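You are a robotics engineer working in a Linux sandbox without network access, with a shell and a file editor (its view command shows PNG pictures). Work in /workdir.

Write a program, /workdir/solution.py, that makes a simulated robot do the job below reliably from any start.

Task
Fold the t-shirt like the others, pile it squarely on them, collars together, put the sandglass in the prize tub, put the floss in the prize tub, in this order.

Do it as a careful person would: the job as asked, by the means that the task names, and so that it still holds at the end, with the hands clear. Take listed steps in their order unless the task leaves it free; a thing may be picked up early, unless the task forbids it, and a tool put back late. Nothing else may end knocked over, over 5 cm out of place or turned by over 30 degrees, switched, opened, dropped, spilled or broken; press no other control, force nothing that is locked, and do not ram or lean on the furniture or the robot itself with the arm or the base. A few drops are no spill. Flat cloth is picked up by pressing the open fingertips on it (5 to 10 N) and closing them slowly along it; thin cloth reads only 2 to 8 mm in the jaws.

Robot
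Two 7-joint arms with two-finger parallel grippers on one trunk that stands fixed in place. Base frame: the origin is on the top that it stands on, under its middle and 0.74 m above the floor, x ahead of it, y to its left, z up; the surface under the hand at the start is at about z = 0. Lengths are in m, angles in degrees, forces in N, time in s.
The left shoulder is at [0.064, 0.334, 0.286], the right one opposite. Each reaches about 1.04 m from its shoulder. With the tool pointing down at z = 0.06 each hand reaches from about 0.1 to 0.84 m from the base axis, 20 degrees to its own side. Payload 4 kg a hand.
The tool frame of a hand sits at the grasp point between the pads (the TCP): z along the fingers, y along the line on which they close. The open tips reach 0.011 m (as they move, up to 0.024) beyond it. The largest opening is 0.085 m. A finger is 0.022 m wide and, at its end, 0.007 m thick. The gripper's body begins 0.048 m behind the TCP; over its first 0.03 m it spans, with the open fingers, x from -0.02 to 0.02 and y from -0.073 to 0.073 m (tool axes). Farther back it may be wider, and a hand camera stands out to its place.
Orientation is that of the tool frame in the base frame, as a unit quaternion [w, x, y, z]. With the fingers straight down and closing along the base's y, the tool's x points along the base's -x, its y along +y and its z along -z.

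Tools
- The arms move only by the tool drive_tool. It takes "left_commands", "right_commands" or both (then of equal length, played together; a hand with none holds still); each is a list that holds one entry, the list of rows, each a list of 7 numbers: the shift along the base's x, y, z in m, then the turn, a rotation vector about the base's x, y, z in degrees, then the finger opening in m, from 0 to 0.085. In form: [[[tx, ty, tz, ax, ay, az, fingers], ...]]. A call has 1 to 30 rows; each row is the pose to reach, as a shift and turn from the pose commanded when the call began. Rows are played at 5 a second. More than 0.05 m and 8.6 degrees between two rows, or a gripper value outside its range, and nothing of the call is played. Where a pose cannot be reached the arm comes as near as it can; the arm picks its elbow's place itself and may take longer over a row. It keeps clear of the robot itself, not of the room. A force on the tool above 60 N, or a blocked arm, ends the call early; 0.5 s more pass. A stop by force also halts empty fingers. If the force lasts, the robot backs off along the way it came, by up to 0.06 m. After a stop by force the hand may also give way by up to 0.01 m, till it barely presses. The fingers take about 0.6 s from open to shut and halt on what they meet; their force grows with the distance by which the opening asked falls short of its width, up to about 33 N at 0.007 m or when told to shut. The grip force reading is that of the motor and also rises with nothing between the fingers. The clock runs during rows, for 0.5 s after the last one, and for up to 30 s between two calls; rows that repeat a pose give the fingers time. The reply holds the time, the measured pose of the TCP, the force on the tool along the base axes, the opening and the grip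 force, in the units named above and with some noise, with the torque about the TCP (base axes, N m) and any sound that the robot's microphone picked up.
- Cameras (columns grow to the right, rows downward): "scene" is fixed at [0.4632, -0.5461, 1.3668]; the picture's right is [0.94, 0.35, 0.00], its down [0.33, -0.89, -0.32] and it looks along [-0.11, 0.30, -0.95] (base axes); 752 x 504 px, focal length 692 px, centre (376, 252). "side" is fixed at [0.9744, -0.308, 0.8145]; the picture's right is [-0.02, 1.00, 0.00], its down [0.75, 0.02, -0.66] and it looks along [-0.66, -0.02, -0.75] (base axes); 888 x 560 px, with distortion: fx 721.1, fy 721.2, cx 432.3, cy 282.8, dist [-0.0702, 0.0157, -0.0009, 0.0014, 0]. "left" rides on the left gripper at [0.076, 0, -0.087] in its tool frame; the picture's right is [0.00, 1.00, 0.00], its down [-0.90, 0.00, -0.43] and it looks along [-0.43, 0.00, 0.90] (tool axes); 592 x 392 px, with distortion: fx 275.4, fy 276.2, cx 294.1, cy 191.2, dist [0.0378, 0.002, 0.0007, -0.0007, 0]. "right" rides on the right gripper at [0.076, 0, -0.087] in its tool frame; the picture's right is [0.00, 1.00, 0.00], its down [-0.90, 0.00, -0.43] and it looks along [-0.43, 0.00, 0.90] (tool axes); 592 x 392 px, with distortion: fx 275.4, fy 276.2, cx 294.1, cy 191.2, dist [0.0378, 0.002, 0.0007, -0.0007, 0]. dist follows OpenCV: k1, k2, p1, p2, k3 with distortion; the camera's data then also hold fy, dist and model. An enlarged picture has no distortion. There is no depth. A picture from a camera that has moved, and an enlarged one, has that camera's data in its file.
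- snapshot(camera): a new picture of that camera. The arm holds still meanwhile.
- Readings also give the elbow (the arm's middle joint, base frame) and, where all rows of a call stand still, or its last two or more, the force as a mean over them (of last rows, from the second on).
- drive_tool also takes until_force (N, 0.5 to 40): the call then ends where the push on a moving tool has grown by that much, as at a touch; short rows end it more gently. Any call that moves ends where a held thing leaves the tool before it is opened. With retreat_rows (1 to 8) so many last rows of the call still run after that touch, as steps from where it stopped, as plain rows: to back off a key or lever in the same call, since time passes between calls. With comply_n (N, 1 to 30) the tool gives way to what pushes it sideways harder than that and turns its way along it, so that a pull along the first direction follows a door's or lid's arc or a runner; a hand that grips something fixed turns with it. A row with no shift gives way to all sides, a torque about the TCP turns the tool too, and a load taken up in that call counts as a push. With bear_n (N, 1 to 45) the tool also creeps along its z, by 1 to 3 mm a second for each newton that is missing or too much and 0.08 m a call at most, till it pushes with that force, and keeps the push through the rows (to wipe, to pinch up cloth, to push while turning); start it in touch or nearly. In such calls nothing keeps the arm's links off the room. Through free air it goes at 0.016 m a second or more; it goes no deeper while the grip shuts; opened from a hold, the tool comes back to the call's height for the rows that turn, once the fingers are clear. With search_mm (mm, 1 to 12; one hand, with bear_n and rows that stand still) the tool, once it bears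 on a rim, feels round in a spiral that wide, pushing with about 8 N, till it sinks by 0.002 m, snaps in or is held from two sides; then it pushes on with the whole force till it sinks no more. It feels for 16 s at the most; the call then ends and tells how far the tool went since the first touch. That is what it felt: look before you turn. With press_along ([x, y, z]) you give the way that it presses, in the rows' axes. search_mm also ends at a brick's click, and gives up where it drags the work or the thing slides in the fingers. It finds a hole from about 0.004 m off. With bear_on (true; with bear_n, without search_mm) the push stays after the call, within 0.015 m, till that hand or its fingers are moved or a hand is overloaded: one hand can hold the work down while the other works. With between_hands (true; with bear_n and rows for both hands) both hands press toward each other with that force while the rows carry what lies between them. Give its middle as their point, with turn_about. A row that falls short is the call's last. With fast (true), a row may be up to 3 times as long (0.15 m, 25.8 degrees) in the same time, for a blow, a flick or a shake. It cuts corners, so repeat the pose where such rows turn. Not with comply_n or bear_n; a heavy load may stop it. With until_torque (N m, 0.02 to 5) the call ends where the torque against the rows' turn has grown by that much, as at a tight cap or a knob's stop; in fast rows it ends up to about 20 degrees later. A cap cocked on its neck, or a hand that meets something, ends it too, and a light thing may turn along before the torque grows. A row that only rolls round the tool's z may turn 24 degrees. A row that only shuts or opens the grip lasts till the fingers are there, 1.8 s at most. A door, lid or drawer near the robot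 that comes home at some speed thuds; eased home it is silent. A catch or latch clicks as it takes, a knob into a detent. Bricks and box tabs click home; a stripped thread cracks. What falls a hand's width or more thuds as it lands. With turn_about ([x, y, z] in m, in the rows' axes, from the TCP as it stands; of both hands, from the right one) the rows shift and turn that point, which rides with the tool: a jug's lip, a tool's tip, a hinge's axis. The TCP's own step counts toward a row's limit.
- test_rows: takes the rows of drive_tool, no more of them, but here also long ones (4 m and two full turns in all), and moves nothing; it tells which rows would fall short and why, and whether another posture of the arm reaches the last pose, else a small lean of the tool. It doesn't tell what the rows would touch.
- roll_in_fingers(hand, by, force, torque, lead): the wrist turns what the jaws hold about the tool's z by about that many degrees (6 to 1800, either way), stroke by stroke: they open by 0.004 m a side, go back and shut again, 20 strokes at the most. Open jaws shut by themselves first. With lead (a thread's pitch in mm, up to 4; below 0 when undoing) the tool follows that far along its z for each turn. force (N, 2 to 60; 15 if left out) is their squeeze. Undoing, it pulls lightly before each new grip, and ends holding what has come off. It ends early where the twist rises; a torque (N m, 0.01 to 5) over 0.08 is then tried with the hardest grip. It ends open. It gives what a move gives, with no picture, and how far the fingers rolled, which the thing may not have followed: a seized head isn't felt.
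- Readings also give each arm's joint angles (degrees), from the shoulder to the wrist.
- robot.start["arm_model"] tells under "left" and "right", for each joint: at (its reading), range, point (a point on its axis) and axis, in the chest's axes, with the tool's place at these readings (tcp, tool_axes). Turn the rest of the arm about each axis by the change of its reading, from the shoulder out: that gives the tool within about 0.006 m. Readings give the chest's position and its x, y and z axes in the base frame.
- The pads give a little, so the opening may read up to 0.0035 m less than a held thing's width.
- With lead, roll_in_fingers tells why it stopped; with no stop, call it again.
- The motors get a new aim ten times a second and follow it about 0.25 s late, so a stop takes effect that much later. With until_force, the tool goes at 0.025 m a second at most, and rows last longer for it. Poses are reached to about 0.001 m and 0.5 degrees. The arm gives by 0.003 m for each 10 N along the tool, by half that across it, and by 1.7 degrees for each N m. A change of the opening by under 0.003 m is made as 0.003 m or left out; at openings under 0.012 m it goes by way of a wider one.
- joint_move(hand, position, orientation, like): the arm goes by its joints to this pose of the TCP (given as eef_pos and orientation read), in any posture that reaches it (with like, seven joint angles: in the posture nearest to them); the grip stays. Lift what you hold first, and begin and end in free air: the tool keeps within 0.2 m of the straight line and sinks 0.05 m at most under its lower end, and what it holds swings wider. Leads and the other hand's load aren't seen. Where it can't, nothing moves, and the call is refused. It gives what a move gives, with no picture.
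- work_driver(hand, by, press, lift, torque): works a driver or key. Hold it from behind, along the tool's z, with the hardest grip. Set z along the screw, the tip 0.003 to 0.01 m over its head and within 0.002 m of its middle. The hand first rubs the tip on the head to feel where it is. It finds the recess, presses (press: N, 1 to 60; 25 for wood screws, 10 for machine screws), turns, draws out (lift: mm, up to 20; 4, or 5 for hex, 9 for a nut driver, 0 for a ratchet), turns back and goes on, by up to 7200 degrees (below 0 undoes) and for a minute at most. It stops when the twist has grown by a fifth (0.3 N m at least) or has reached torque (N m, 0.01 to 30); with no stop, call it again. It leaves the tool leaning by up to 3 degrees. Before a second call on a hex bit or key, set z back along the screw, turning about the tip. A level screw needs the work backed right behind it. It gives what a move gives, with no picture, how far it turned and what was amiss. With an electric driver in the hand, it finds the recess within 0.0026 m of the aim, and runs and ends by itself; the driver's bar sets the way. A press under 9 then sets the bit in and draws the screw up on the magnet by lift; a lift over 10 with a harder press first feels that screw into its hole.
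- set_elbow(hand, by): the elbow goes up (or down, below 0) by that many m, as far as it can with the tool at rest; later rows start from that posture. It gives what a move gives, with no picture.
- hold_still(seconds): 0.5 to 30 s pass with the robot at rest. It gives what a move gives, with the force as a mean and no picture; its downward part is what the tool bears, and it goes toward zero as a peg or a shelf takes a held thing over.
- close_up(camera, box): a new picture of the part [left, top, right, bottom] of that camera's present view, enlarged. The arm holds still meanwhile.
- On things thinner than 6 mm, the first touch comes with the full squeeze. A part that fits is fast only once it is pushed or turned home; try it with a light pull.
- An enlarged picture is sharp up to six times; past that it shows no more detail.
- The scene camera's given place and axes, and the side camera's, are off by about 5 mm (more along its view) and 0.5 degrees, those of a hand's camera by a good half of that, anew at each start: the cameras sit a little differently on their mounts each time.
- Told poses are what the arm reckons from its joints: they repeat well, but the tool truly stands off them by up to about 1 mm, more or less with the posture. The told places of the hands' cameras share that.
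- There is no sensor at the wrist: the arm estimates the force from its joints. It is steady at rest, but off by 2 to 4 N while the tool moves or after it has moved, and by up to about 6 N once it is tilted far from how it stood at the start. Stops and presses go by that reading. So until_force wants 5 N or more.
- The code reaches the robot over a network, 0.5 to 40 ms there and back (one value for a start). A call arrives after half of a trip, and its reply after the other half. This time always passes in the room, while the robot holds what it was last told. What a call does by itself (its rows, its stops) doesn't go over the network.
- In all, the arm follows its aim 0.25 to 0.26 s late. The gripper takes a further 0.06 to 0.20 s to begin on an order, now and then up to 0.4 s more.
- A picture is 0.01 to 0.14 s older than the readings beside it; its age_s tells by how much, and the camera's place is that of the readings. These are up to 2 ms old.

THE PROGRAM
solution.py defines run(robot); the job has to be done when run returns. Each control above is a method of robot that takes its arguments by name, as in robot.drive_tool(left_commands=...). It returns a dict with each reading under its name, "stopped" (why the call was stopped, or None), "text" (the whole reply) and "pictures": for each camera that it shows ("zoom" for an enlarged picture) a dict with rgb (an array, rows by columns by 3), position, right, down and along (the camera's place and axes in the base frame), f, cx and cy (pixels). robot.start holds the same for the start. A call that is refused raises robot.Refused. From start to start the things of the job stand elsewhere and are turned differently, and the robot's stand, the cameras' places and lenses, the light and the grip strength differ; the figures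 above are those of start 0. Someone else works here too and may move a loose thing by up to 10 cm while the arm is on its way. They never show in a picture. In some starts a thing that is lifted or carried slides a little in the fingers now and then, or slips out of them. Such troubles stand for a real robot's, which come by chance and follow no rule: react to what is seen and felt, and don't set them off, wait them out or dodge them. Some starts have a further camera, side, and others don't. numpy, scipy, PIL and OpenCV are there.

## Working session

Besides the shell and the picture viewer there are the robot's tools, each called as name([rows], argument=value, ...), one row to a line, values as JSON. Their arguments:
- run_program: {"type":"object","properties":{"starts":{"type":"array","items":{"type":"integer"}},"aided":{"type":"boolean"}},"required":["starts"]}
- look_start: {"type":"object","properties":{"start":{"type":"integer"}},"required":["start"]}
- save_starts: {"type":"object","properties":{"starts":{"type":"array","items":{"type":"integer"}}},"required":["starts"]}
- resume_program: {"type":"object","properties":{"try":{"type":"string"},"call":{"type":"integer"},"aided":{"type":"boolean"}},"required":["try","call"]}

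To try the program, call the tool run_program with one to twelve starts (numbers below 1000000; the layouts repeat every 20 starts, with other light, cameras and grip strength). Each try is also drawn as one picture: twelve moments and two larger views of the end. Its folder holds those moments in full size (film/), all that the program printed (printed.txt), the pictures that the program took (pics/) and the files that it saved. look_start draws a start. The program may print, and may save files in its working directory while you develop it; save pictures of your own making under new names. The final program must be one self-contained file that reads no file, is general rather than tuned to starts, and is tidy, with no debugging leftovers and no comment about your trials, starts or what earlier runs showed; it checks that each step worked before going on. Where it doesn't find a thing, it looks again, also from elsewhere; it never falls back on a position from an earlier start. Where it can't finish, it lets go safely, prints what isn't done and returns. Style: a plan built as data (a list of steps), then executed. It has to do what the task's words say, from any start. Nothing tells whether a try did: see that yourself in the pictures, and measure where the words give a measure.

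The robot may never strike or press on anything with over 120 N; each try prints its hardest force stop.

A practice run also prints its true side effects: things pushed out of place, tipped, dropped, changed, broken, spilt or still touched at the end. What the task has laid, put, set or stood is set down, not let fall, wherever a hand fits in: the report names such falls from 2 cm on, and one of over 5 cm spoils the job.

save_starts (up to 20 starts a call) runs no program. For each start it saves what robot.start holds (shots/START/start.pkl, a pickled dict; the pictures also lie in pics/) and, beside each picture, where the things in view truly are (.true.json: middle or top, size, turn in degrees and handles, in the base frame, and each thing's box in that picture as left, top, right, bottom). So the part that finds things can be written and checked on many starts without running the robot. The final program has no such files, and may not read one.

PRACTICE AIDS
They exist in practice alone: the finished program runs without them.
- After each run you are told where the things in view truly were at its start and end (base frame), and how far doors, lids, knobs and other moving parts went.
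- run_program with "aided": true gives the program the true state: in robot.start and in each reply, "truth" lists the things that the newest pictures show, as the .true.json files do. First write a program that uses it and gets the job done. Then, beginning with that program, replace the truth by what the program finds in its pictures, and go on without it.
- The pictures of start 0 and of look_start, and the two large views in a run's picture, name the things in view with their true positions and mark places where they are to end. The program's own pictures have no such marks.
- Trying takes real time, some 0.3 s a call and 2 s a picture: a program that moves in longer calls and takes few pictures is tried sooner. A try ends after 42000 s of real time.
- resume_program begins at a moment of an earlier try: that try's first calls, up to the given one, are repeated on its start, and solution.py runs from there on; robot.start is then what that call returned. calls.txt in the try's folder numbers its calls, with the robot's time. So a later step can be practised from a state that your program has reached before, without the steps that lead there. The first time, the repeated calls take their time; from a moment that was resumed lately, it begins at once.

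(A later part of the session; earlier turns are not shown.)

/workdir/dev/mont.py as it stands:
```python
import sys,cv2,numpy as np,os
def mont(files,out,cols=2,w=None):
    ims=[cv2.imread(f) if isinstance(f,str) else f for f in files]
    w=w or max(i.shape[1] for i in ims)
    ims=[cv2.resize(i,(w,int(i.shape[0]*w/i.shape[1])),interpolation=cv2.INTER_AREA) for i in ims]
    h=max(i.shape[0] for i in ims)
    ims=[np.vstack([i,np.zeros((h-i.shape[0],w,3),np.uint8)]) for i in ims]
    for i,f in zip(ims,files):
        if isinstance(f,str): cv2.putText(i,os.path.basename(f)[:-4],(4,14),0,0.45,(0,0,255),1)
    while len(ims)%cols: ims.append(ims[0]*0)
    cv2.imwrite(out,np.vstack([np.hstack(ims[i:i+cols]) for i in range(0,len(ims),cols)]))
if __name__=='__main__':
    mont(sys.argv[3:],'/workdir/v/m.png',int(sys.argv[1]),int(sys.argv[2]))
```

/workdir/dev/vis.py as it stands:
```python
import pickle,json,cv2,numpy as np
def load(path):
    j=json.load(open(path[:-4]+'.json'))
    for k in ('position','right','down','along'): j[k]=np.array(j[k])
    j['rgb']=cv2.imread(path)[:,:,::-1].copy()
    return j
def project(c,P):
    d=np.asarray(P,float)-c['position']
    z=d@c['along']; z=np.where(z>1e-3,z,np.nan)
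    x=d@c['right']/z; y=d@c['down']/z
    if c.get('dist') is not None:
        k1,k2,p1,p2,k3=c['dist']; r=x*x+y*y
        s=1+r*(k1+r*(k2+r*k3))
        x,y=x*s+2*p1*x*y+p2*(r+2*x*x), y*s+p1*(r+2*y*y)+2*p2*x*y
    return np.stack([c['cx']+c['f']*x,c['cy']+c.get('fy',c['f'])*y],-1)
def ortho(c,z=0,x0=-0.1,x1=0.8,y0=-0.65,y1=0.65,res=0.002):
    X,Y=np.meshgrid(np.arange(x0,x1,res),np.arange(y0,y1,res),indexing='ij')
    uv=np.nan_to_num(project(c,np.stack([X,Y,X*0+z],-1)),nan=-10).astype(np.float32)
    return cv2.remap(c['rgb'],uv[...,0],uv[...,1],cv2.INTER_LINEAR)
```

run_program(starts=[0,1,2,3,5,6,7,8], aided=true)

```text
start 0: the program ran to its end; ended at 39 s after 19 calls; force stops 0; side effects: none; picture: runs/006_start0/film.png
truly, at the start (base frame, m): orange t-shirt middle [0.423, -0.061, 0.032], its own corners (two of the hem, then the upper outer ends) [[0.344, -0.065, 0.001], [0.416, -0.057, 0.001], [0.472, -0.159, 0.001], [0.368, 0.016, 0.001]], the middle of its top edge [0.507, -0.083, 0.005], 20% lying open; sandglass middle [0.536, -0.327, 0.041], turned -43.0 degrees; prize tub top [0.384, -0.394, 0.006], turned 111.0 degrees; floss middle [0.582, -0.369, 0.027], turned -43.0 degrees; prize tub middle [0.384, -0.394, 0.019], turned 111.0 degrees; white gift tray middle [0.561, -0.35, 0.006], turned -43.0 degrees
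truly, at the end (base frame, m): orange t-shirt middle [0.506, -0.06, 0.01], its own corners (two of the hem, then the upper outer ends) [[0.547, -0.267, 0.002], [0.383, -0.04, 0.001], [0.559, 0.19, 0.012], [0.565, -0.275, 0.008]], the middle of its top edge [0.617, -0.031, 0.002], 54% lying open; sandglass middle [0.536, -0.327, 0.041], turned -43.0 degrees; prize tub top [0.384, -0.394, 0.006], turned 111.0 degrees; floss middle [0.582, -0.369, 0.027], turned -43.0 degrees; folded orange t-shirt middle [0.447, 0.373, 0.041], turned 121.0 degrees; folded orange t-shirt middle [0.451, 0.375, 0.02], turned 119.0 degrees; white pile board middle [0.451, 0.372, 0.005], turned 120.0 degrees
start 4712.232153177261
down real 20 clk 8.6 None ('l', [0.4659, -0.1454, 0.029], [-0.1, 0.6, 1.1], 0.04) ('r', [0.3503, -0.3298, 0.3496], [0.7, -0.7, -2.5], 0.0851) 
pinch0 real 64 clk 10.1 None ('l', [0.4674, -0.1458, 0.0269], [0.7, 0.3, 6.9], 0.0049) ('r', [0.3503, -0.3299, 0.3497], [0.6, -0.7, -2.6], 0.0851) 
lay1 real 245 clk 17.4 None ('l', [0.3984, 0.2069, 0.1555], [-0.1, -0.2, -0.5], 0.0043) ('r', [0.4, -0.135, 0.2886], [-0.7, 0.0, -0.6], 0.0851) ([[0.45, -0.173, 0.004], [0.421, 0.077, 0.001], [0.399, 0.222, 0.137], [0.416, -0.18, 0.006]], [0.465, 0.065, 0.008], 0.35, 0.151)
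 real 247 clk None None ([[0.45, -0.173, 0.004], [0.421, 0.077, 0.001], [0.399, 0.222, 0.137], [0.416, -0.18, 0.006]], [0.465, 0.065, 0.008], 0.35, 0.151)
down real 282 clk 19.2 None ('l', [0.3984, 0.2065, 0.1557], [0.0, -0.3, -0.4], 0.0043) ('r', [0.4187, -0.1652, 0.0286], [0.2, -0.6, -1.0], 0.04) 
pinch0 real 440 clk 25.1 None ('l', [0.3984, 0.2065, 0.1556], [-0.1, -0.1, -0.5], 0.0043) ('r', [0.4203, -0.1646, 0.0262], [-0.1, -1.8, 7.1], 0.004) 
stretch real 500 clk 27.7 None ('l', [0.1971, 0.1713, 0.4358], [0.9, 0.1, 0.1], 0.0043) ('r', [0.1986, -0.2592, 0.436], [-0.8, -0.6, -1.2], 0.004) ([[0.204, -0.264, 0.401], [0.155, -0.032, 0.183], [0.198, 0.187, 0.417], [0.2, -0.273, 0.415]], [0.253, -0.04, 0.331], 0.27, 0.431)
lay2 real 563 clk 34.1 None ('l', [0.4478, 0.4003, 0.2954], [0.0, 0.1, -0.5], 0.0403) ('r', [0.3888, -0.0553, 0.505], [0.8, -0.7, -2.2], 0.0848) ([[0.547, -0.267, 0.002], [0.383, -0.04, 0.001], [0.559, 0.19, 0.012], [0.565, -0.275, 0.008]], [0.617, -0.031, 0.002], 0.54, 0.037)
 real 565 clk None None ([[0.547, -0.267, 0.002], [0.383, -0.04, 0.001], [0.559, 0.19, 0.012], [0.565, -0.275, 0.008]], [0.617, -0.031, 0.002], 0.54, 0.037)
still real 569 clk 36.8 None ('l', [0.4479, 0.4002, 0.2953], [0.1, 0.3, -0.7], 0.0403) ('r', [0.3891, -0.0557, 0.5047], [0.7, -0.8, -2.4], 0.0848) 
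still real 572 clk 39.3 None ('l', [0.4479, 0.4002, 0.2953], [-0.1, 0.2, -0.6], 0.0403) ('r', [0.3891, -0.0557, 0.5047], [0.8, -0.8, -2.2], 0.0848)

start 1: the program ran to its end; ended at 36 s after 19 calls; force stops 0; side effects: none; picture: runs/006_start1/film.png
truly, at the start (base frame, m): orange t-shirt middle [0.467, 0.021, 0.032], its own corners (two of the hem, then the upper outer ends) [[0.546, 0.025, 0.001], [0.474, 0.017, 0.001], [0.418, 0.119, 0.001], [0.522, -0.056, 0.001]], the middle of its top edge [0.383, 0.043, 0.005], 21% lying open; sandglass middle [0.606, -0.323, 0.041], turned -90.0 degrees; prize tub top [0.454, -0.288, 0.006], turned 106.0 degrees; floss middle [0.605, -0.385, 0.027], turned -90.0 degrees; prize tub middle [0.454, -0.288, 0.019], turned 106.0 degrees; white gift tray middle [0.605, -0.357, 0.006], turned -90.0 degrees
truly, at the end (base frame, m): orange t-shirt middle [0.514, 0.045, 0.011], its own corners (two of the hem, then the upper outer ends) [[0.516, -0.144, 0.002], [0.429, 0.061, 0.001], [0.564, 0.296, 0.013], [0.562, -0.169, 0.002]], the middle of its top edge [0.553, 0.069, 0.003], 47% lying open; sandglass middle [0.606, -0.323, 0.041], turned -90.0 degrees; prize tub top [0.454, -0.288, 0.006], turned 106.0 degrees; floss middle [0.605, -0.385, 0.027], turned -90.0 degrees; folded orange t-shirt middle [0.533, 0.475, 0.041], turned 91.0 degrees; folded orange t-shirt middle [0.535, 0.472, 0.02], turned 89.0 degrees; white pile board middle [0.536, 0.472, 0.005], turned 90.0 degrees
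start 4683.970942974091
down real 20 clk 8.8 None ('l', [0.4247, 0.1062, 0.0296], [3.1, -1.4, 0.8], 0.0395) ('r', [0.3506, -0.3298, 0.3498], [2.3, -1.0, 0.6], 0.0851) 
pinch1 real 83 clk 10.9 None ('l', [0.4253, 0.1055, 0.027], [-0.3, -1.1, 7.6], 0.0053) ('r', [0.3505, -0.3298, 0.3498], [2.2, -1.0, 0.6], 0.0851) 
lay1 real 260 clk 16.2 None ('l', [0.3994, 0.3131, 0.157], [-0.7, -0.4, 0.0], 0.0049) ('r', [0.3998, -0.0281, 0.2888], [1.1, -0.3, -0.3], 0.0851) ([[0.468, -0.068, 0.003], [0.376, 0.157, 0.002], [0.399, 0.33, 0.139], [0.397, -0.06, 0.007]], [0.484, 0.176, 0.008], 0.36, 0.152)
 real 261 clk None None ([[0.468, -0.068, 0.003], [0.376, 0.157, 0.002], [0.399, 0.33, 0.139], [0.397, -0.06, 0.007]], [0.484, 0.176, 0.008], 0.36, 0.152)
down real 339 clk 19.7 None ('l', [0.3995, 0.3133, 0.1569], [-1.2, -0.6, -0.1], 0.0049) ('r', [0.4021, -0.0456, 0.0289], [0.5, -2.2, -0.4], 0.0395) 
pinch1 real 394 clk 22.0 None ('l', [0.3995, 0.3133, 0.157], [-1.1, -0.6, -0.1], 0.0049) ('r', [0.4022, -0.045, 0.0253], [0.7, -0.2, 6.3], 0.0034) 
stretch real 450 clk 24.5 None ('l', [0.1992, 0.2787, 0.4365], [2.0, -0.5, -0.3], 0.0049) ('r', [0.2, -0.1534, 0.4372], [1.8, -1.8, -1.0], 0.0034) ([[0.229, -0.158, 0.374], [0.187, 0.077, 0.184], [0.2, 0.295, 0.419], [0.201, -0.166, 0.414]], [0.244, 0.067, 0.335], 0.2, 0.431)
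lay2 real 529 clk 31.1 None ('l', [0.45, 0.4013, 0.2974], [0.5, -0.5, -1.1], 0.0399) ('r', [0.429, 0.0038, 0.4262], [1.4, -0.7, -1.2], 0.0851) ([[0.516, -0.144, 0.002], [0.429, 0.061, 0.001], [0.564, 0.296, 0.013], [0.562, -0.169, 0.002]], [0.553, 0.069, 0.003], 0.47, 0.035)
 real 531 clk None None ([[0.516, -0.144, 0.002], [0.429, 0.061, 0.001], [0.564, 0.296, 0.013], [0.562, -0.169, 0.002]], [0.553, 0.069, 0.003], 0.47, 0.035)
still real 534 clk 33.6 None ('l', [0.4501, 0.4013, 0.297], [0.3, -0.9, -1.2], 0.0399) ('r', [0.429, 0.0038, 0.4261], [1.4, -0.6, -1.2], 0.0851) 
still real 537 clk 36.1 None ('l', [0.4501, 0.4013, 0.297], [0.4, -0.9, -1.1], 0.0399) ('r', [0.429, 0.0038, 0.4261], [1.4, -0.7, -1.2], 0.0851)

start 2: the program ran to its end; ended at 37 s after 19 calls; force stops 0; side effects: none; picture: runs/006_start2/film.png
truly, at the start (base frame, m): orange t-shirt middle [0.467, -0.079, 0.032], its own corners (two of the hem, then the upper outer ends) [[0.546, -0.075, 0.001], [0.474, -0.083, 0.001], [0.418, 0.019, 0.001], [0.522, -0.156, 0.001]], the middle of its top edge [0.383, -0.057, 0.005], 21% lying open; sandglass middle [0.577, -0.342, 0.041], turned 43.0 degrees; prize tub top [0.447, -0.36, 0.006], turned 78.0 degrees; floss middle [0.622, -0.3, 0.027], turned 43.0 degrees; prize tub middle [0.447, -0.36, 0.019], turned 78.0 degrees; white gift tray middle [0.602, -0.319, 0.006], turned 43.0 degrees; folded orange t-shirt middle [0.524, 0.34, 0.041], turned 102.0 degrees
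truly, at the end (base frame, m): orange t-shirt middle [0.485, -0.012, 0.01], its own corners (two of the hem, then the upper outer ends) [[0.57, -0.248, 0.008], [0.452, -0.05, 0.002], [0.562, 0.224, 0.018], [0.286, -0.133, 0.016]], the middle of its top edge [0.509, -0.009, 0.02], 45% lying open; sandglass middle [0.577, -0.342, 0.041], turned 43.0 degrees; prize tub top [0.447, -0.36, 0.006], turned 78.0 degrees; floss middle [0.622, -0.3, 0.027], turned 43.0 degrees; folded orange t-shirt middle [0.524, 0.34, 0.041], turned 102.0 degrees; folded orange t-shirt middle [0.524, 0.331, 0.02], turned 100.0 degrees; white pile board middle [0.527, 0.338, 0.005], turned 101.0 degrees
start 4684.020856142044
down real 41 clk 10.4 None ('l', [0.4245, 0.0053, 0.025], [0.9, 0.7, 1.5], 0.04) ('r', [0.351, -0.3288, 0.35], [2.2, 0.6, -0.1], 0.0851) 
pinch2 real 110 clk 12.5 None ('l', [0.4247, 0.0054, 0.0267], [-0.5, 0.0, 6.4], 0.0051) ('r', [0.351, -0.3288, 0.35], [2.2, 0.5, -0.2], 0.0851) 
lay1 real 277 clk 18.5 None ('l', [0.4, 0.2403, 0.1598], [-0.3, -0.1, -0.1], 0.0048) ('r', [0.4005, -0.1002, 0.2887], [-0.3, 1.2, 0.8], 0.0851) ([[0.433, -0.133, 0.006], [0.407, 0.062, 0.002], [0.4, 0.256, 0.146], [0.383, -0.104, 0.015]], [0.473, 0.092, 0.011], 0.35, 0.156)
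 real 280 clk None None ([[0.433, -0.133, 0.006], [0.407, 0.062, 0.002], [0.4, 0.256, 0.146], [0.383, -0.104, 0.015]], [0.473, 0.092, 0.011], 0.35, 0.155)
down real 316 clk 20.1 None ('l', [0.4001, 0.2403, 0.1598], [-0.6, 0.1, -0.2], 0.0048) ('r', [0.43, -0.117, 0.0244], [-1.5, 1.5, 2.6], 0.0397) 
pinch2 real 344 clk 21.2 None ('l', [0.4, 0.2403, 0.1597], [-0.6, 0.0, -0.2], 0.0048) ('r', [0.4309, -0.117, 0.026], [-1.2, 1.3, 6.0], 0.0038) 
stretch real 420 clk 24.4 None ('l', [0.2008, 0.2151, 0.4401], [-0.4, -0.6, -1.7], 0.0048) ('r', [0.2009, -0.2338, 0.4398], [-0.1, 1.7, 1.0], 0.0038) ([[0.202, -0.247, 0.427], [0.221, -0.044, 0.248], [0.201, 0.231, 0.426], [0.151, -0.133, 0.174]], [0.195, -0.018, 0.402], 0.2, 0.438)
lay2 real 527 clk 31.7 None ('l', [0.4508, 0.3996, 0.3001], [0.0, -1.2, -1.4], 0.04) ('r', [0.3905, -0.0207, 0.5083], [3.3, 2.2, 2.6], 0.0851) ([[0.57, -0.248, 0.008], [0.452, -0.05, 0.002], [0.562, 0.224, 0.018], [0.286, -0.133, 0.016]], [0.509, -0.009, 0.02], 0.45, 0.035)
 real 528 clk None None ([[0.57, -0.248, 0.008], [0.452, -0.05, 0.002], [0.562, 0.224, 0.018], [0.286, -0.133, 0.016]], [0.509, -0.009, 0.02], 0.45, 0.035)
still real 532 clk 34.4 None ('l', [0.4507, 0.3996, 0.3001], [0.1, -1.2, -1.4], 0.04) ('r', [0.3905, -0.0206, 0.5082], [3.3, 2.3, 2.7], 0.0851) 
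still real 534 clk 36.9 None ('l', [0.4507, 0.3996, 0.3001], [0.1, -1.2, -1.4], 0.04) ('r', [0.3905, -0.0206, 0.5082], [3.3, 2.3, 2.6], 0.0851)

start 3: the program ran to its end; ended at 40 s after 19 calls; force stops 0; side effects: none; picture: runs/006_start3/film.png
truly, at the start (base frame, m): orange t-shirt middle [0.42, -0.107, 0.035], its own corners (two of the hem, then the upper outer ends) [[0.427, -0.063, 0.001], [0.447, -0.113, 0.002], [0.429, -0.223, 0.001], [0.362, -0.067, 0.001]], the middle of its top edge [0.419, -0.137, 0.056], 19% lying open; sandglass middle [0.579, -0.453, 0.041], turned -84.0 degrees; prize tub top [0.45, -0.384, 0.006], turned -93.0 degrees; floss middle [0.585, -0.515, 0.027], turned -84.0 degrees; prize tub middle [0.45, -0.384, 0.019], turned -93.0 degrees; white gift tray middle [0.582, -0.487, 0.006], turned -84.0 degrees
truly, at the end (base frame, m): orange t-shirt middle [0.529, -0.098, 0.012], its own corners (two of the hem, then the upper outer ends) [[0.553, -0.279, 0.002], [0.407, -0.093, 0.004], [0.567, 0.18, 0.012], [0.495, -0.282, 0.005]], the middle of its top edge [0.477, -0.038, 0.006], 42% lying open; sandglass middle [0.579, -0.453, 0.041], turned -84.0 degrees; prize tub top [0.45, -0.384, 0.006], turned -93.0 degrees; floss middle [0.585, -0.515, 0.027], turned -84.0 degrees; folded orange t-shirt middle [0.449, 0.323, 0.041], turned 121.0 degrees; folded orange t-shirt middle [0.453, 0.324, 0.02], turned 119.0 degrees; white pile board middle [0.453, 0.321, 0.005], turned 120.0 degrees
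start 4682.421638727188
down real 16 clk 7.9 None ('l', [0.4277, -0.2083, 0.0295], [-1.8, -1.4, 1.4], 0.0395) ('r', [0.35, -0.3309, 0.3504], [-0.5, 0.3, -0.6], 0.0851) 
pinch0 real 65 clk 9.8 None ('l', [0.4294, -0.209, 0.027], [-1.9, -1.2, 6.2], 0.0036) ('r', [0.3499, -0.3309, 0.3504], [-0.5, 0.3, -0.8], 0.0851) 
lay1 real 250 clk 17.1 None ('l', [0.3976, 0.2175, 0.1548], [-2.5, -0.6, -0.2], 0.0031) ('r', [0.3999, -0.1256, 0.2883], [0.0, 0.5, 0.5], 0.0851) ([[0.417, -0.152, 0.002], [0.437, 0.031, 0.007], [0.392, 0.242, 0.13], [0.354, -0.165, 0.003]], [0.336, 0.083, 0.011], 0.33, 0.158)
 real 252 clk None None ([[0.417, -0.152, 0.002], [0.437, 0.031, 0.007], [0.392, 0.242, 0.13], [0.354, -0.165, 0.003]], [0.336, 0.083, 0.011], 0.33, 0.158)
down real 281 clk 18.7 None ('l', [0.3977, 0.2172, 0.1549], [-2.4, -0.6, 0.1], 0.0031) ('r', [0.4151, -0.1375, 0.0304], [0.1, -0.1, 2.0], 0.0403) 
pinch0 real 481 clk 24.6 None ('l', [0.3977, 0.2173, 0.1549], [-2.5, -0.7, 0.1], 0.0031) ('r', [0.4153, -0.1374, 0.0314], [-0.2, 0.6, 6.7], 0.0087) 
stretch real 554 clk 27.2 None ('l', [0.1994, 0.1908, 0.4351], [-1.2, -6.4, 0.7], 0.0031) ('r', [0.2004, -0.2577, 0.4365], [0.7, 5.9, -0.4], 0.0084) ([[0.204, -0.278, 0.405], [0.169, -0.077, 0.225], [0.193, 0.215, 0.41], [0.171, -0.278, 0.371]], [0.178, -0.02, 0.352], 0.19, 0.439)
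lay2 real 624 clk 34.3 None ('l', [0.4481, 0.4012, 0.2948], [-0.4, -0.7, 1.4], 0.0403) ('r', [0.3907, -0.0443, 0.5043], [0.3, 0.0, 0.5], 0.0848) ([[0.553, -0.279, 0.002], [0.407, -0.093, 0.004], [0.567, 0.18, 0.012], [0.495, -0.282, 0.005]], [0.477, -0.038, 0.006], 0.42, 0.037)
 real 625 clk None None ([[0.553, -0.279, 0.002], [0.407, -0.093, 0.004], [0.567, 0.18, 0.012], [0.495, -0.282, 0.005]], [0.477, -0.038, 0.006], 0.42, 0.037)
still real 629 clk 37.0 None ('l', [0.4481, 0.4012, 0.2947], [-0.4, -0.6, 1.3], 0.0403) ('r', [0.3907, -0.0444, 0.5045], [0.2, -0.1, 0.5], 0.0848) 
still real 631 clk 39.5 None ('l', [0.4481, 0.4012, 0.2947], [-0.4, -0.6, 1.2], 0.0403) ('r', [0.3907, -0.0444, 0.5045], [0.2, 0.0, 0.4], 0.0848)

start 5: the program ran to its end; ended at 34 s after 19 calls; force stops 0; side effects: none; picture: runs/006_start5/film.png
truly, at the start (base frame, m): orange t-shirt middle [0.37, -0.033, 0.035], its own corners (two of the hem, then the upper outer ends) [[0.363, -0.077, 0.001], [0.343, -0.027, 0.002], [0.361, 0.083, 0.001], [0.428, -0.073, 0.001]], the middle of its top edge [0.371, -0.003, 0.056], 18% lying open; sandglass middle [0.515, -0.373, 0.041], turned 57.0 degrees; prize tub top [0.368, -0.311, 0.006], turned 89.0 degrees; floss middle [0.548, -0.321, 0.027], turned 57.0 degrees; prize tub middle [0.368, -0.311, 0.019], turned 89.0 degrees; white gift tray middle [0.533, -0.345, 0.006], turned 57.0 degrees
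truly, at the end (base frame, m): orange t-shirt middle [0.527, 0.006, 0.012], its own corners (two of the hem, then the upper outer ends) [[0.545, -0.205, 0.016], [0.37, -0.005, 0.002], [0.544, 0.282, 0.008], [0.562, -0.199, 0.029]], the middle of its top edge [0.498, 0.051, 0.009], 40% lying open; sandglass middle [0.515, -0.373, 0.041], turned 57.0 degrees; prize tub top [0.368, -0.311, 0.006], turned 89.0 degrees; floss middle [0.548, -0.321, 0.027], turned 57.0 degrees; folded orange t-shirt middle [0.478, 0.419, 0.041], turned 89.0 degrees; folded orange t-shirt middle [0.48, 0.417, 0.02], turned 86.0 degrees; white pile board middle [0.481, 0.416, 0.005], turned 87.0 degrees
start 4683.9011926651
down real 17 clk 7.0 None ('l', [0.3633, 0.0678, 0.0262], [0.4, 0.1, 5.8], 0.0401) ('r', [0.3499, -0.3298, 0.3498], [-0.4, 0.1, 1.8], 0.0851) 
pinch2 real 49 clk 8.1 None ('l', [0.3625, 0.0669, 0.0277], [-0.3, -0.2, 7.8], 0.0032) ('r', [0.35, -0.3298, 0.3498], [-0.3, 0.2, 1.8], 0.0851) 
lay1 real 195 clk 13.4 None ('l', [0.3995, 0.2892, 0.1602], [0.3, -0.2, 0.2], 0.0032) ('r', [0.3998, -0.0524, 0.2891], [0.2, -0.3, 1.2], 0.0851) ([[0.366, -0.082, 0.003], [0.422, 0.094, 0.002], [0.396, 0.319, 0.136], [0.372, -0.077, 0.024]], [0.316, 0.167, 0.021], 0.32, 0.165)
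 real 199 clk None None ([[0.366, -0.082, 0.003], [0.422, 0.094, 0.002], [0.396, 0.319, 0.136], [0.372, -0.077, 0.024]], [0.316, 0.167, 0.021], 0.32, 0.165)
down real 234 clk 14.8 None ('l', [0.3998, 0.2892, 0.1601], [0.2, 0.0, 0.2], 0.0032) ('r', [0.3703, -0.0619, 0.0279], [-0.7, -0.8, 4.9], 0.0401) 
pinch2 real 398 clk 20.4 None ('l', [0.3998, 0.2892, 0.1601], [0.3, -0.1, -0.1], 0.0032) ('r', [0.3708, -0.0607, 0.0298], [0.2, 0.6, 9.9], 0.0065) 
stretch real 461 clk 22.8 None ('l', [0.1999, 0.2543, 0.4396], [1.7, -0.3, 1.0], 0.0032) ('r', [0.1996, -0.1758, 0.4407], [-0.8, 0.5, -0.1], 0.0065) ([[0.199, -0.196, 0.422], [0.158, -0.007, 0.231], [0.196, 0.284, 0.415], [0.201, -0.197, 0.432]], [0.173, 0.053, 0.371], 0.22, 0.444)
lay2 real 550 clk 28.4 None ('l', [0.45, 0.4003, 0.3], [-0.2, -1.0, -0.3], 0.0401) ('r', [0.3906, 0.0288, 0.5093], [-0.7, -1.9, 2.1], 0.0851) ([[0.545, -0.205, 0.016], [0.37, -0.005, 0.002], [0.544, 0.282, 0.008], [0.562, -0.199, 0.029]], [0.498, 0.051, 0.009], 0.4, 0.036)
 real 552 clk None None ([[0.545, -0.205, 0.016], [0.37, -0.005, 0.002], [0.544, 0.282, 0.008], [0.562, -0.199, 0.029]], [0.498, 0.051, 0.009], 0.4, 0.036)
still real 556 clk 31.1 None ('l', [0.4501, 0.4, 0.2999], [-0.6, -0.9, -0.3], 0.0401) ('r', [0.3907, 0.0289, 0.5088], [-0.7, -1.7, 1.9], 0.0851) 
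still real 558 clk 33.6 None ('l', [0.4501, 0.4, 0.2999], [-0.7, -1.0, -0.2], 0.0401) ('r', [0.3907, 0.0289, 0.5088], [-0.9, -1.7, 1.8], 0.0851)

start 6: the program ran to its end; ended at 40 s after 19 calls; force stops 0; side effects: none; picture: runs/006_start6/film.png
truly, at the start (base frame, m): orange t-shirt middle [0.467, -0.029, 0.032], its own corners (two of the hem, then the upper outer ends) [[0.546, -0.025, 0.001], [0.474, -0.033, 0.001], [0.418, 0.069, 0.001], [0.522, -0.106, 0.001]], the middle of its top edge [0.383, -0.007, 0.005], 21% lying open; sandglass middle [0.62, -0.336, 0.041], turned -88.0 degrees; prize tub top [0.421, -0.337, 0.006], turned 87.0 degrees; floss middle [0.622, -0.398, 0.027], turned -88.0 degrees; prize tub middle [0.421, -0.337, 0.019], turned 87.0 degrees; white gift tray middle [0.621, -0.37, 0.006], turned -88.0 degrees
truly, at the end (base frame, m): orange t-shirt middle [0.487, 0.012, 0.011], its own corners (two of the hem, then the upper outer ends) [[0.569, -0.225, 0.002], [0.401, -0.001, 0.002], [0.559, 0.257, 0.014], [0.388, -0.163, 0.001]], the middle of its top edge [0.569, 0.016, 0.002], 44% lying open; sandglass middle [0.62, -0.336, 0.041], turned -88.0 degrees; prize tub top [0.421, -0.337, 0.006], turned 87.0 degrees; floss middle [0.622, -0.398, 0.027], turned -88.0 degrees; folded orange t-shirt middle [0.503, 0.378, 0.041], turned 73.0 degrees; folded orange t-shirt middle [0.505, 0.374, 0.02], turned 71.0 degrees; white pile board middle [0.499, 0.366, 0.005], turned 64.0 degrees
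start 4682.442479610443
down real 20 clk 8.9 None ('l', [0.4246, 0.0553, 0.029], [0.6, -0.8, 1.3], 0.0396) ('r', [0.3505, -0.3297, 0.35], [-1.4, 0.7, 0.1], 0.0852) 
pinch0 real 103 clk 11.8 None ('l', [0.4249, 0.0545, 0.0266], [-1.8, -1.0, 7.7], 0.0053) ('r', [0.3505, -0.3297, 0.3501], [-1.4, 0.8, 0.2], 0.0852) 
lay1 real 344 clk 17.8 None ('l', [0.3993, 0.2639, 0.1565], [1.1, -0.6, -0.6], 0.0048) ('r', [0.4005, -0.079, 0.2885], [-0.7, -1.3, -0.6], 0.0852) ([[0.455, -0.108, 0.002], [0.333, 0.106, 0.001], [0.399, 0.281, 0.135], [0.402, -0.112, 0.003]], [0.48, 0.131, 0.002], 0.37, 0.151)
 real 346 clk None None ([[0.455, -0.108, 0.002], [0.333, 0.106, 0.001], [0.399, 0.281, 0.135], [0.402, -0.112, 0.003]], [0.48, 0.131, 0.002], 0.37, 0.151)
down real 384 clk 19.5 None ('l', [0.3993, 0.2639, 0.1566], [0.8, -0.7, -0.6], 0.0048) ('r', [0.4507, -0.094, 0.0287], [-1.2, -1.0, 1.2], 0.0396) 
pinch0 real 528 clk 25.4 None ('l', [0.3992, 0.2639, 0.1565], [0.7, -0.7, -0.7], 0.0048) ('r', [0.4514, -0.0939, 0.0256], [-1.2, -0.7, 6.0], 0.0041) 
stretch real 587 clk 28.4 None ('l', [0.2004, 0.2393, 0.4363], [0.2, -1.1, 0.4], 0.0048) ('r', [0.2001, -0.2121, 0.4372], [-0.6, 0.2, 0.1], 0.0041) ([[0.2, -0.23, 0.416], [0.181, 0.008, 0.207], [0.201, 0.256, 0.415], [0.146, -0.156, 0.252]], [0.235, 0.02, 0.355], 0.22, 0.431)
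lay2 real 636 clk 34.4 None ('l', [0.4507, 0.4006, 0.2965], [-0.4, -0.4, -1.0], 0.0399) ('r', [0.3903, 0.0021, 0.5059], [-0.1, -0.1, -0.1], 0.0852) ([[0.569, -0.225, 0.002], [0.401, -0.001, 0.002], [0.559, 0.257, 0.014], [0.388, -0.163, 0.001]], [0.569, 0.016, 0.002], 0.44, 0.036)
 real 637 clk None None ([[0.569, -0.225, 0.002], [0.401, -0.001, 0.002], [0.559, 0.257, 0.014], [0.388, -0.163, 0.001]], [0.569, 0.016, 0.002], 0.44, 0.036)
still real 640 clk 37.0 None ('l', [0.4507, 0.4006, 0.2965], [-0.2, -0.3, -0.9], 0.0399) ('r', [0.3903, 0.0021, 0.5058], [0.0, -0.1, -0.1], 0.0852) 
still real 643 clk 39.5 None ('l', [0.4507, 0.4006, 0.2965], [-0.2, -0.5, -0.9], 0.0399) ('r', [0.3903, 0.0021, 0.5058], [-0.1, -0.1, -0.2], 0.0852)

start 7: the program ran to its end; ended at 35 s after 19 calls; force stops 0; side effects: none; picture: runs/006_start7/film.png
truly, at the start (base frame, m): orange t-shirt middle [0.42, -0.033, 0.035], its own corners (two of the hem, then the upper outer ends) [[0.413, -0.077, 0.001], [0.393, -0.027, 0.002], [0.411, 0.083, 0.001], [0.478, -0.073, 0.001]], the middle of its top edge [0.421, -0.003, 0.056], 18% lying open; sandglass middle [0.539, -0.237, 0.041], turned -90.0 degrees; prize tub top [0.397, -0.289, 0.006], turned 73.0 degrees; floss middle [0.538, -0.299, 0.027], turned -90.0 degrees; prize tub middle [0.397, -0.289, 0.019], turned 73.0 degrees; white gift tray middle [0.539, -0.271, 0.006], turned -90.0 degrees
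truly, at the end (base frame, m): orange t-shirt middle [0.525, 0.037, 0.012], its own corners (two of the hem, then the upper outer ends) [[0.538, -0.182, 0.009], [0.383, 0.024, 0.002], [0.551, 0.302, 0.018], [0.56, -0.166, 0.018]], the middle of its top edge [0.496, 0.085, 0.02], 38% lying open; sandglass middle [0.539, -0.237, 0.041], turned -90.0 degrees; prize tub top [0.397, -0.289, 0.006], turned 73.0 degrees; floss middle [0.538, -0.299, 0.027], turned -90.0 degrees; folded orange t-shirt middle [0.513, 0.407, 0.041], turned 87.0 degrees; folded orange t-shirt middle [0.515, 0.407, 0.02], turned 83.0 degrees; white pile board middle [0.511, 0.396, 0.005], turned 79.0 degrees
start 4713.788204431534
down real 18 clk 6.8 None ('l', [0.412, 0.0683, 0.0289], [-0.9, 1.1, -1.4], 0.0407) ('r', [0.3502, -0.3301, 0.3502], [-0.9, 0.5, 1.2], 0.0853) 
pinch1 real 100 clk 9.6 None ('l', [0.4127, 0.0672, 0.0279], [-2.1, -1.4, 6.1], 0.0048) ('r', [0.3499, -0.3307, 0.3502], [-0.7, 0.4, 1.5], 0.0853) 
lay1 real 241 clk 15.5 None ('l', [0.4002, 0.3116, 0.156], [-0.7, 1.7, -1.5], 0.0044) ('r', [0.4001, -0.0317, 0.2894], [-0.2, 0.9, 1.0], 0.0853) ([[0.374, -0.078, 0.002], [0.429, 0.129, 0.002], [0.399, 0.336, 0.134], [0.384, -0.067, 0.025]], [0.323, 0.181, 0.021], 0.37, 0.165)
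 real 243 clk None None ([[0.374, -0.078, 0.002], [0.429, 0.129, 0.002], [0.399, 0.336, 0.134], [0.384, -0.067, 0.025]], [0.323, 0.181, 0.021], 0.37, 0.165)
down real 301 clk 17.7 None ('l', [0.4001, 0.3118, 0.1559], [-0.8, 1.7, -1.4], 0.0044) ('r', [0.3758, -0.0633, 0.0295], [-1.4, -0.6, 0.8], 0.0399) 
pinch1 real 379 clk 20.5 None ('l', [0.4001, 0.3118, 0.156], [-0.7, 1.6, -1.3], 0.0044) ('r', [0.3775, -0.0623, 0.0285], [-0.2, -1.3, 7.6], 0.0061) 
stretch real 462 clk 23.6 None ('l', [0.2005, 0.2875, 0.4368], [1.3, 0.7, -0.9], 0.0044) ('r', [0.1992, -0.1643, 0.4369], [1.1, 1.7, 0.4], 0.0053) ([[0.199, -0.187, 0.412], [0.19, 0.025, 0.227], [0.2, 0.311, 0.415], [0.201, -0.167, 0.419]], [0.171, 0.086, 0.365], 0.21, 0.446)
lay2 real 549 clk 29.9 None ('l', [0.4504, 0.4016, 0.2964], [-0.9, 0.5, -1.7], 0.0403) ('r', [0.3905, 0.0504, 0.5044], [-0.7, -0.2, 1.4], 0.0853) ([[0.538, -0.182, 0.009], [0.383, 0.024, 0.002], [0.551, 0.302, 0.018], [0.56, -0.166, 0.018]], [0.496, 0.085, 0.02], 0.38, 0.035)
 real 550 clk None None ([[0.538, -0.182, 0.009], [0.383, 0.024, 0.002], [0.551, 0.302, 0.018], [0.56, -0.166, 0.018]], [0.496, 0.085, 0.02], 0.38, 0.035)
still real 554 clk 32.4 None ('l', [0.4504, 0.4016, 0.2963], [-0.8, 0.5, -1.7], 0.0403) ('r', [0.3904, 0.0503, 0.5044], [-0.6, -0.2, 1.4], 0.0853) 
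still real 556 clk 35.0 None ('l', [0.4504, 0.4016, 0.2963], [-0.9, 0.5, -1.6], 0.0403) ('r', [0.3904, 0.0504, 0.5044], [-0.7, -0.2, 1.4], 0.0853)

start 8: the program ran to its end; ended at 35 s after 19 calls; force stops 0; side effects: none; picture: runs/006_start8/film.png
truly, at the start (base frame, m): orange t-shirt middle [0.473, -0.011, 0.032], its own corners (two of the hem, then the upper outer ends) [[0.394, -0.015, 0.001], [0.466, -0.007, 0.001], [0.522, -0.109, 0.001], [0.418, 0.066, 0.001]], the middle of its top edge [0.557, -0.033, 0.005], 20% lying open; sandglass middle [0.595, -0.368, 0.041], turned 50.0 degrees; prize tub top [0.437, -0.35, 0.006], turned 99.0 degrees; floss middle [0.635, -0.321, 0.027], turned 50.0 degrees; prize tub middle [0.437, -0.35, 0.019], turned 99.0 degrees; white gift tray middle [0.617, -0.342, 0.006], turned 50.0 degrees
truly, at the end (base frame, m): orange t-shirt middle [0.454, 0.014, 0.007], its own corners (two of the hem, then the upper outer ends) [[0.259, -0.12, 0.002], [0.26, 0.192, 0.006], [0.562, 0.235, 0.012], [0.566, -0.23, 0.008]], the middle of its top edge [0.499, 0.002, 0.002], 79% lying open; sandglass middle [0.595, -0.368, 0.041], turned 50.0 degrees; prize tub top [0.437, -0.35, 0.006], turned 99.0 degrees; floss middle [0.635, -0.321, 0.027], turned 50.0 degrees; folded orange t-shirt middle [0.505, 0.397, 0.041], turned 85.0 degrees; folded orange t-shirt middle [0.507, 0.398, 0.02], turned 82.0 degrees; white pile board middle [0.508, 0.394, 0.005], turned 84.0 degrees; locker six door middle [0.244, 0.778, 0.367], turned to 0.0 degrees (shut 0.0, open 88.0)
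truly, parts that move: locker six door turns from 0 (shut) to 88 (open) degrees: 0 at the start, 0 to 0 on the way, 0 at the end
start 4683.529538393021
down real 22 clk 7.2 None ('l', [0.5158, -0.0958, 0.0255], [-0.3, 0.9, 1.4], 0.0399) ('r', [0.3495, -0.33, 0.3499], [1.1, 1.0, -1.7], 0.0851) 
pinch2 real 103 clk 9.7 None ('l', [0.5163, -0.0959, 0.027], [-1.2, 0.6, 4.4], 0.0049) ('r', [0.3493, -0.33, 0.3499], [1.1, 1.0, -1.8], 0.0851) 
lay1 real 312 clk 17.6 None ('l', [0.3998, 0.25, 0.1598], [0.6, 0.1, 0.0], 0.0046) ('r', [0.4008, -0.0917, 0.2888], [-0.6, 0.9, -0.6], 0.0851) ([[0.445, -0.097, 0.002], [0.399, 0.094, 0.001], [0.4, 0.267, 0.142], [0.404, -0.145, 0.007]], [0.461, 0.1, 0.002], 0.32, 0.154)
 real 316 clk None None ([[0.445, -0.097, 0.002], [0.399, 0.094, 0.001], [0.4, 0.267, 0.142], [0.404, -0.145, 0.007]], [0.461, 0.1, 0.002], 0.32, 0.154)
down real 358 clk 19.4 None ('l', [0.3998, 0.25, 0.1599], [0.5, 0.1, 0.0], 0.0046) ('r', [0.4085, -0.1305, 0.0245], [1.4, 0.4, 0.4], 0.0407) 
pinch2 real 393 clk 20.6 None ('l', [0.3997, 0.25, 0.1599], [0.6, 0.1, 0.0], 0.0046) ('r', [0.4084, -0.1304, 0.0261], [0.8, 0.2, 2.5], 0.0027) 
stretch real 458 clk 23.1 None ('l', [0.2, 0.2158, 0.4396], [0.2, 0.6, -0.9], 0.0046) ('r', [0.2003, -0.2156, 0.44], [3.4, 0.0, -1.0], 0.0027) ([[0.152, -0.11, 0.092], [0.152, 0.188, 0.128], [0.201, 0.233, 0.421], [0.201, -0.228, 0.425]], [0.214, 0.004, 0.323], 0.22, 0.434)
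lay2 real 546 clk 29.9 None ('l', [0.4502, 0.3997, 0.3], [-0.7, 0.1, -1.1], 0.0403) ('r', [0.3911, -0.0105, 0.5077], [0.8, -0.4, 0.5], 0.0847) ([[0.259, -0.12, 0.002], [0.26, 0.192, 0.006], [0.562, 0.235, 0.012], [0.566, -0.23, 0.008]], [0.499, 0.002, 0.002], 0.79, 0.031)
 real 547 clk None None ([[0.259, -0.12, 0.002], [0.26, 0.192, 0.006], [0.562, 0.235, 0.012], [0.566, -0.23, 0.008]], [0.499, 0.002, 0.002], 0.79, 0.031)
still real 551 clk 32.6 None ('l', [0.4501, 0.3997, 0.3], [-0.7, 0.1, -1.0], 0.0403) ('r', [0.3912, -0.0105, 0.5079], [0.7, -0.3, 0.6], 0.0847) 
still real 554 clk 35.2 None ('l', [0.4501, 0.3997, 0.3], [-0.7, 0.1, -1.0], 0.0403) ('r', [0.3912, -0.0105, 0.5079], [0.8, -0.3, 0.6], 0.0847)
```

```bash
cd /workdir; ls runs/006_start0/pics | tr '\n' ' '; python3 - <<'EOF'
import cv2,glob,sys
sys.path.insert(0,'dev')
from mont import mont
ims=[]
for s in (0,1,2,3,5,6,7,8):
    z=sorted(glob.glob(f'runs/006_start{s}/pics/*zoom.png'))
    ims+=z[1:3]
mont(ims,'v/m.png',4,440)
EOF
```

```text
000_left.json 000_left.png 000_right.json 000_right.png 000_scene.json 000_scene.png 000_side.json 000_side.png 002_zoom.json 002_zoom.png 009_zoom.json 009_zoom.png 010_right.json 010_right.png 015_side.json 015_side.png 018_zoom.json 018_zoom.png 019_right.json 019_right.png 020_side.json 020_side.png 021_scene.json 021_scene.png 
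```

View /workdir/v/m.png

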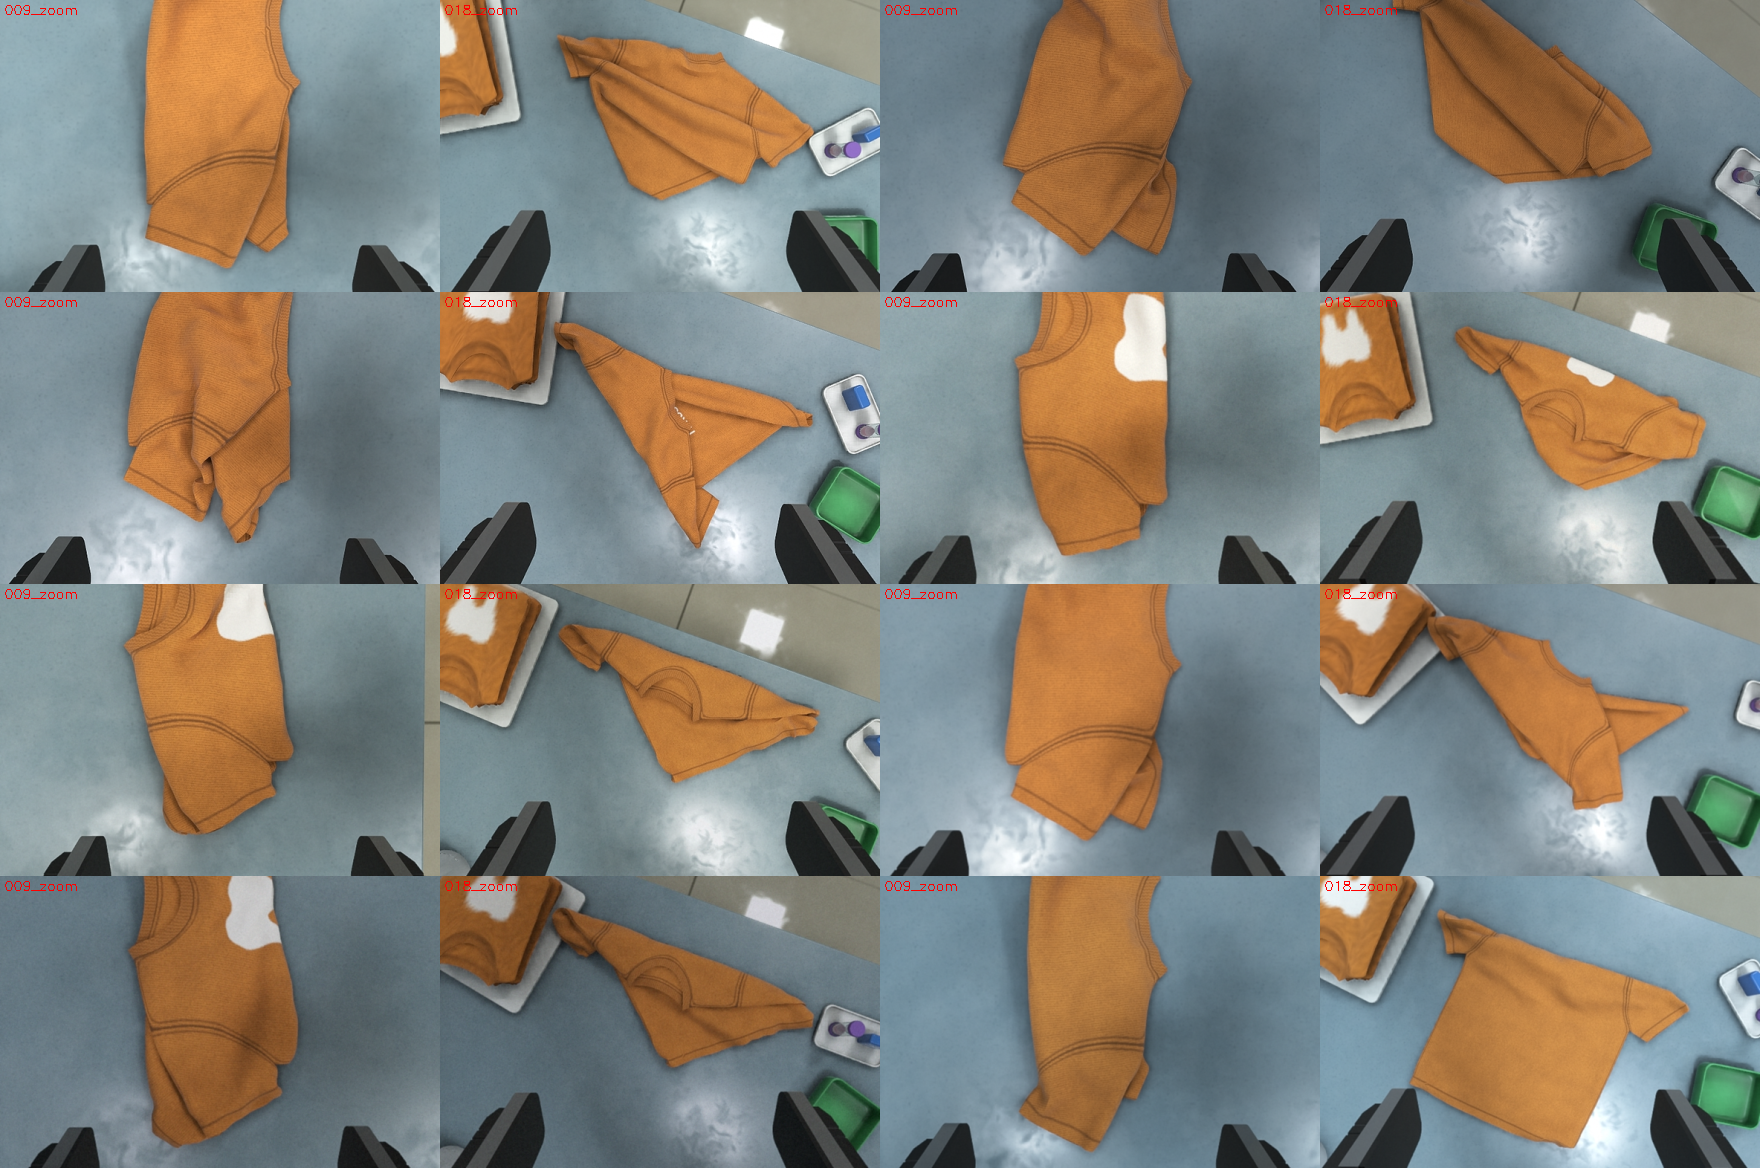

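```bash
cd /workdir; python3 - <<'EOF'
import sys; sys.path.insert(0,'dev')
from vis import *; from mont import mont
def grid(o,x0,y0,res,st=0.05):
    o=o[:,:,::-1].copy()
    for y in np.arange(-0.7,0.7,st):
        c=int(round((y-y0)/res))
        if 0<=c<o.shape[1]: cv2.line(o,(c,0),(c,8),(0,0,0),1); cv2.putText(o,f'{y:.2f}',(c-12,20),0,0.33,(0,0,0),1)
    for x in np.arange(0,0.9,st):
        c=int(round((x-x0)/res))
        if 0<=c<o.shape[0]: cv2.line(o,(0,c),(8,c),(0,0,0),1); cv2.putText(o,f'{x:.2f}',(10,c+3),0,0.33,(0,0,0),1)
    return o
a=grid(ortho(load('runs/006_start8/pics/018_zoom.png'),0.003,0.2,0.7,-0.3,0.3,0.0008),0.2,-0.3,0.0008)
b=grid(ortho(load('runs/006_start6/pics/018_zoom.png'),0.003,0.25,0.75,-0.3,0.3,0.0008),0.25,-0.3,0.0008)
c=grid(ortho(load('runs/003_start9/pics/002_left.png'),0.05,0.3,0.8,0.0,0.6,0.0008),0.3,0,0.0008)
d=grid(ortho(load('runs/006_start3/pics/018_zoom.png'),0.003,0.25,0.75,-0.35,0.25,0.0008),0.25,-0.35,0.0008)
mont([a,b,c,d],'v/m.png',2)
EOF
```

```text
(no output)
```

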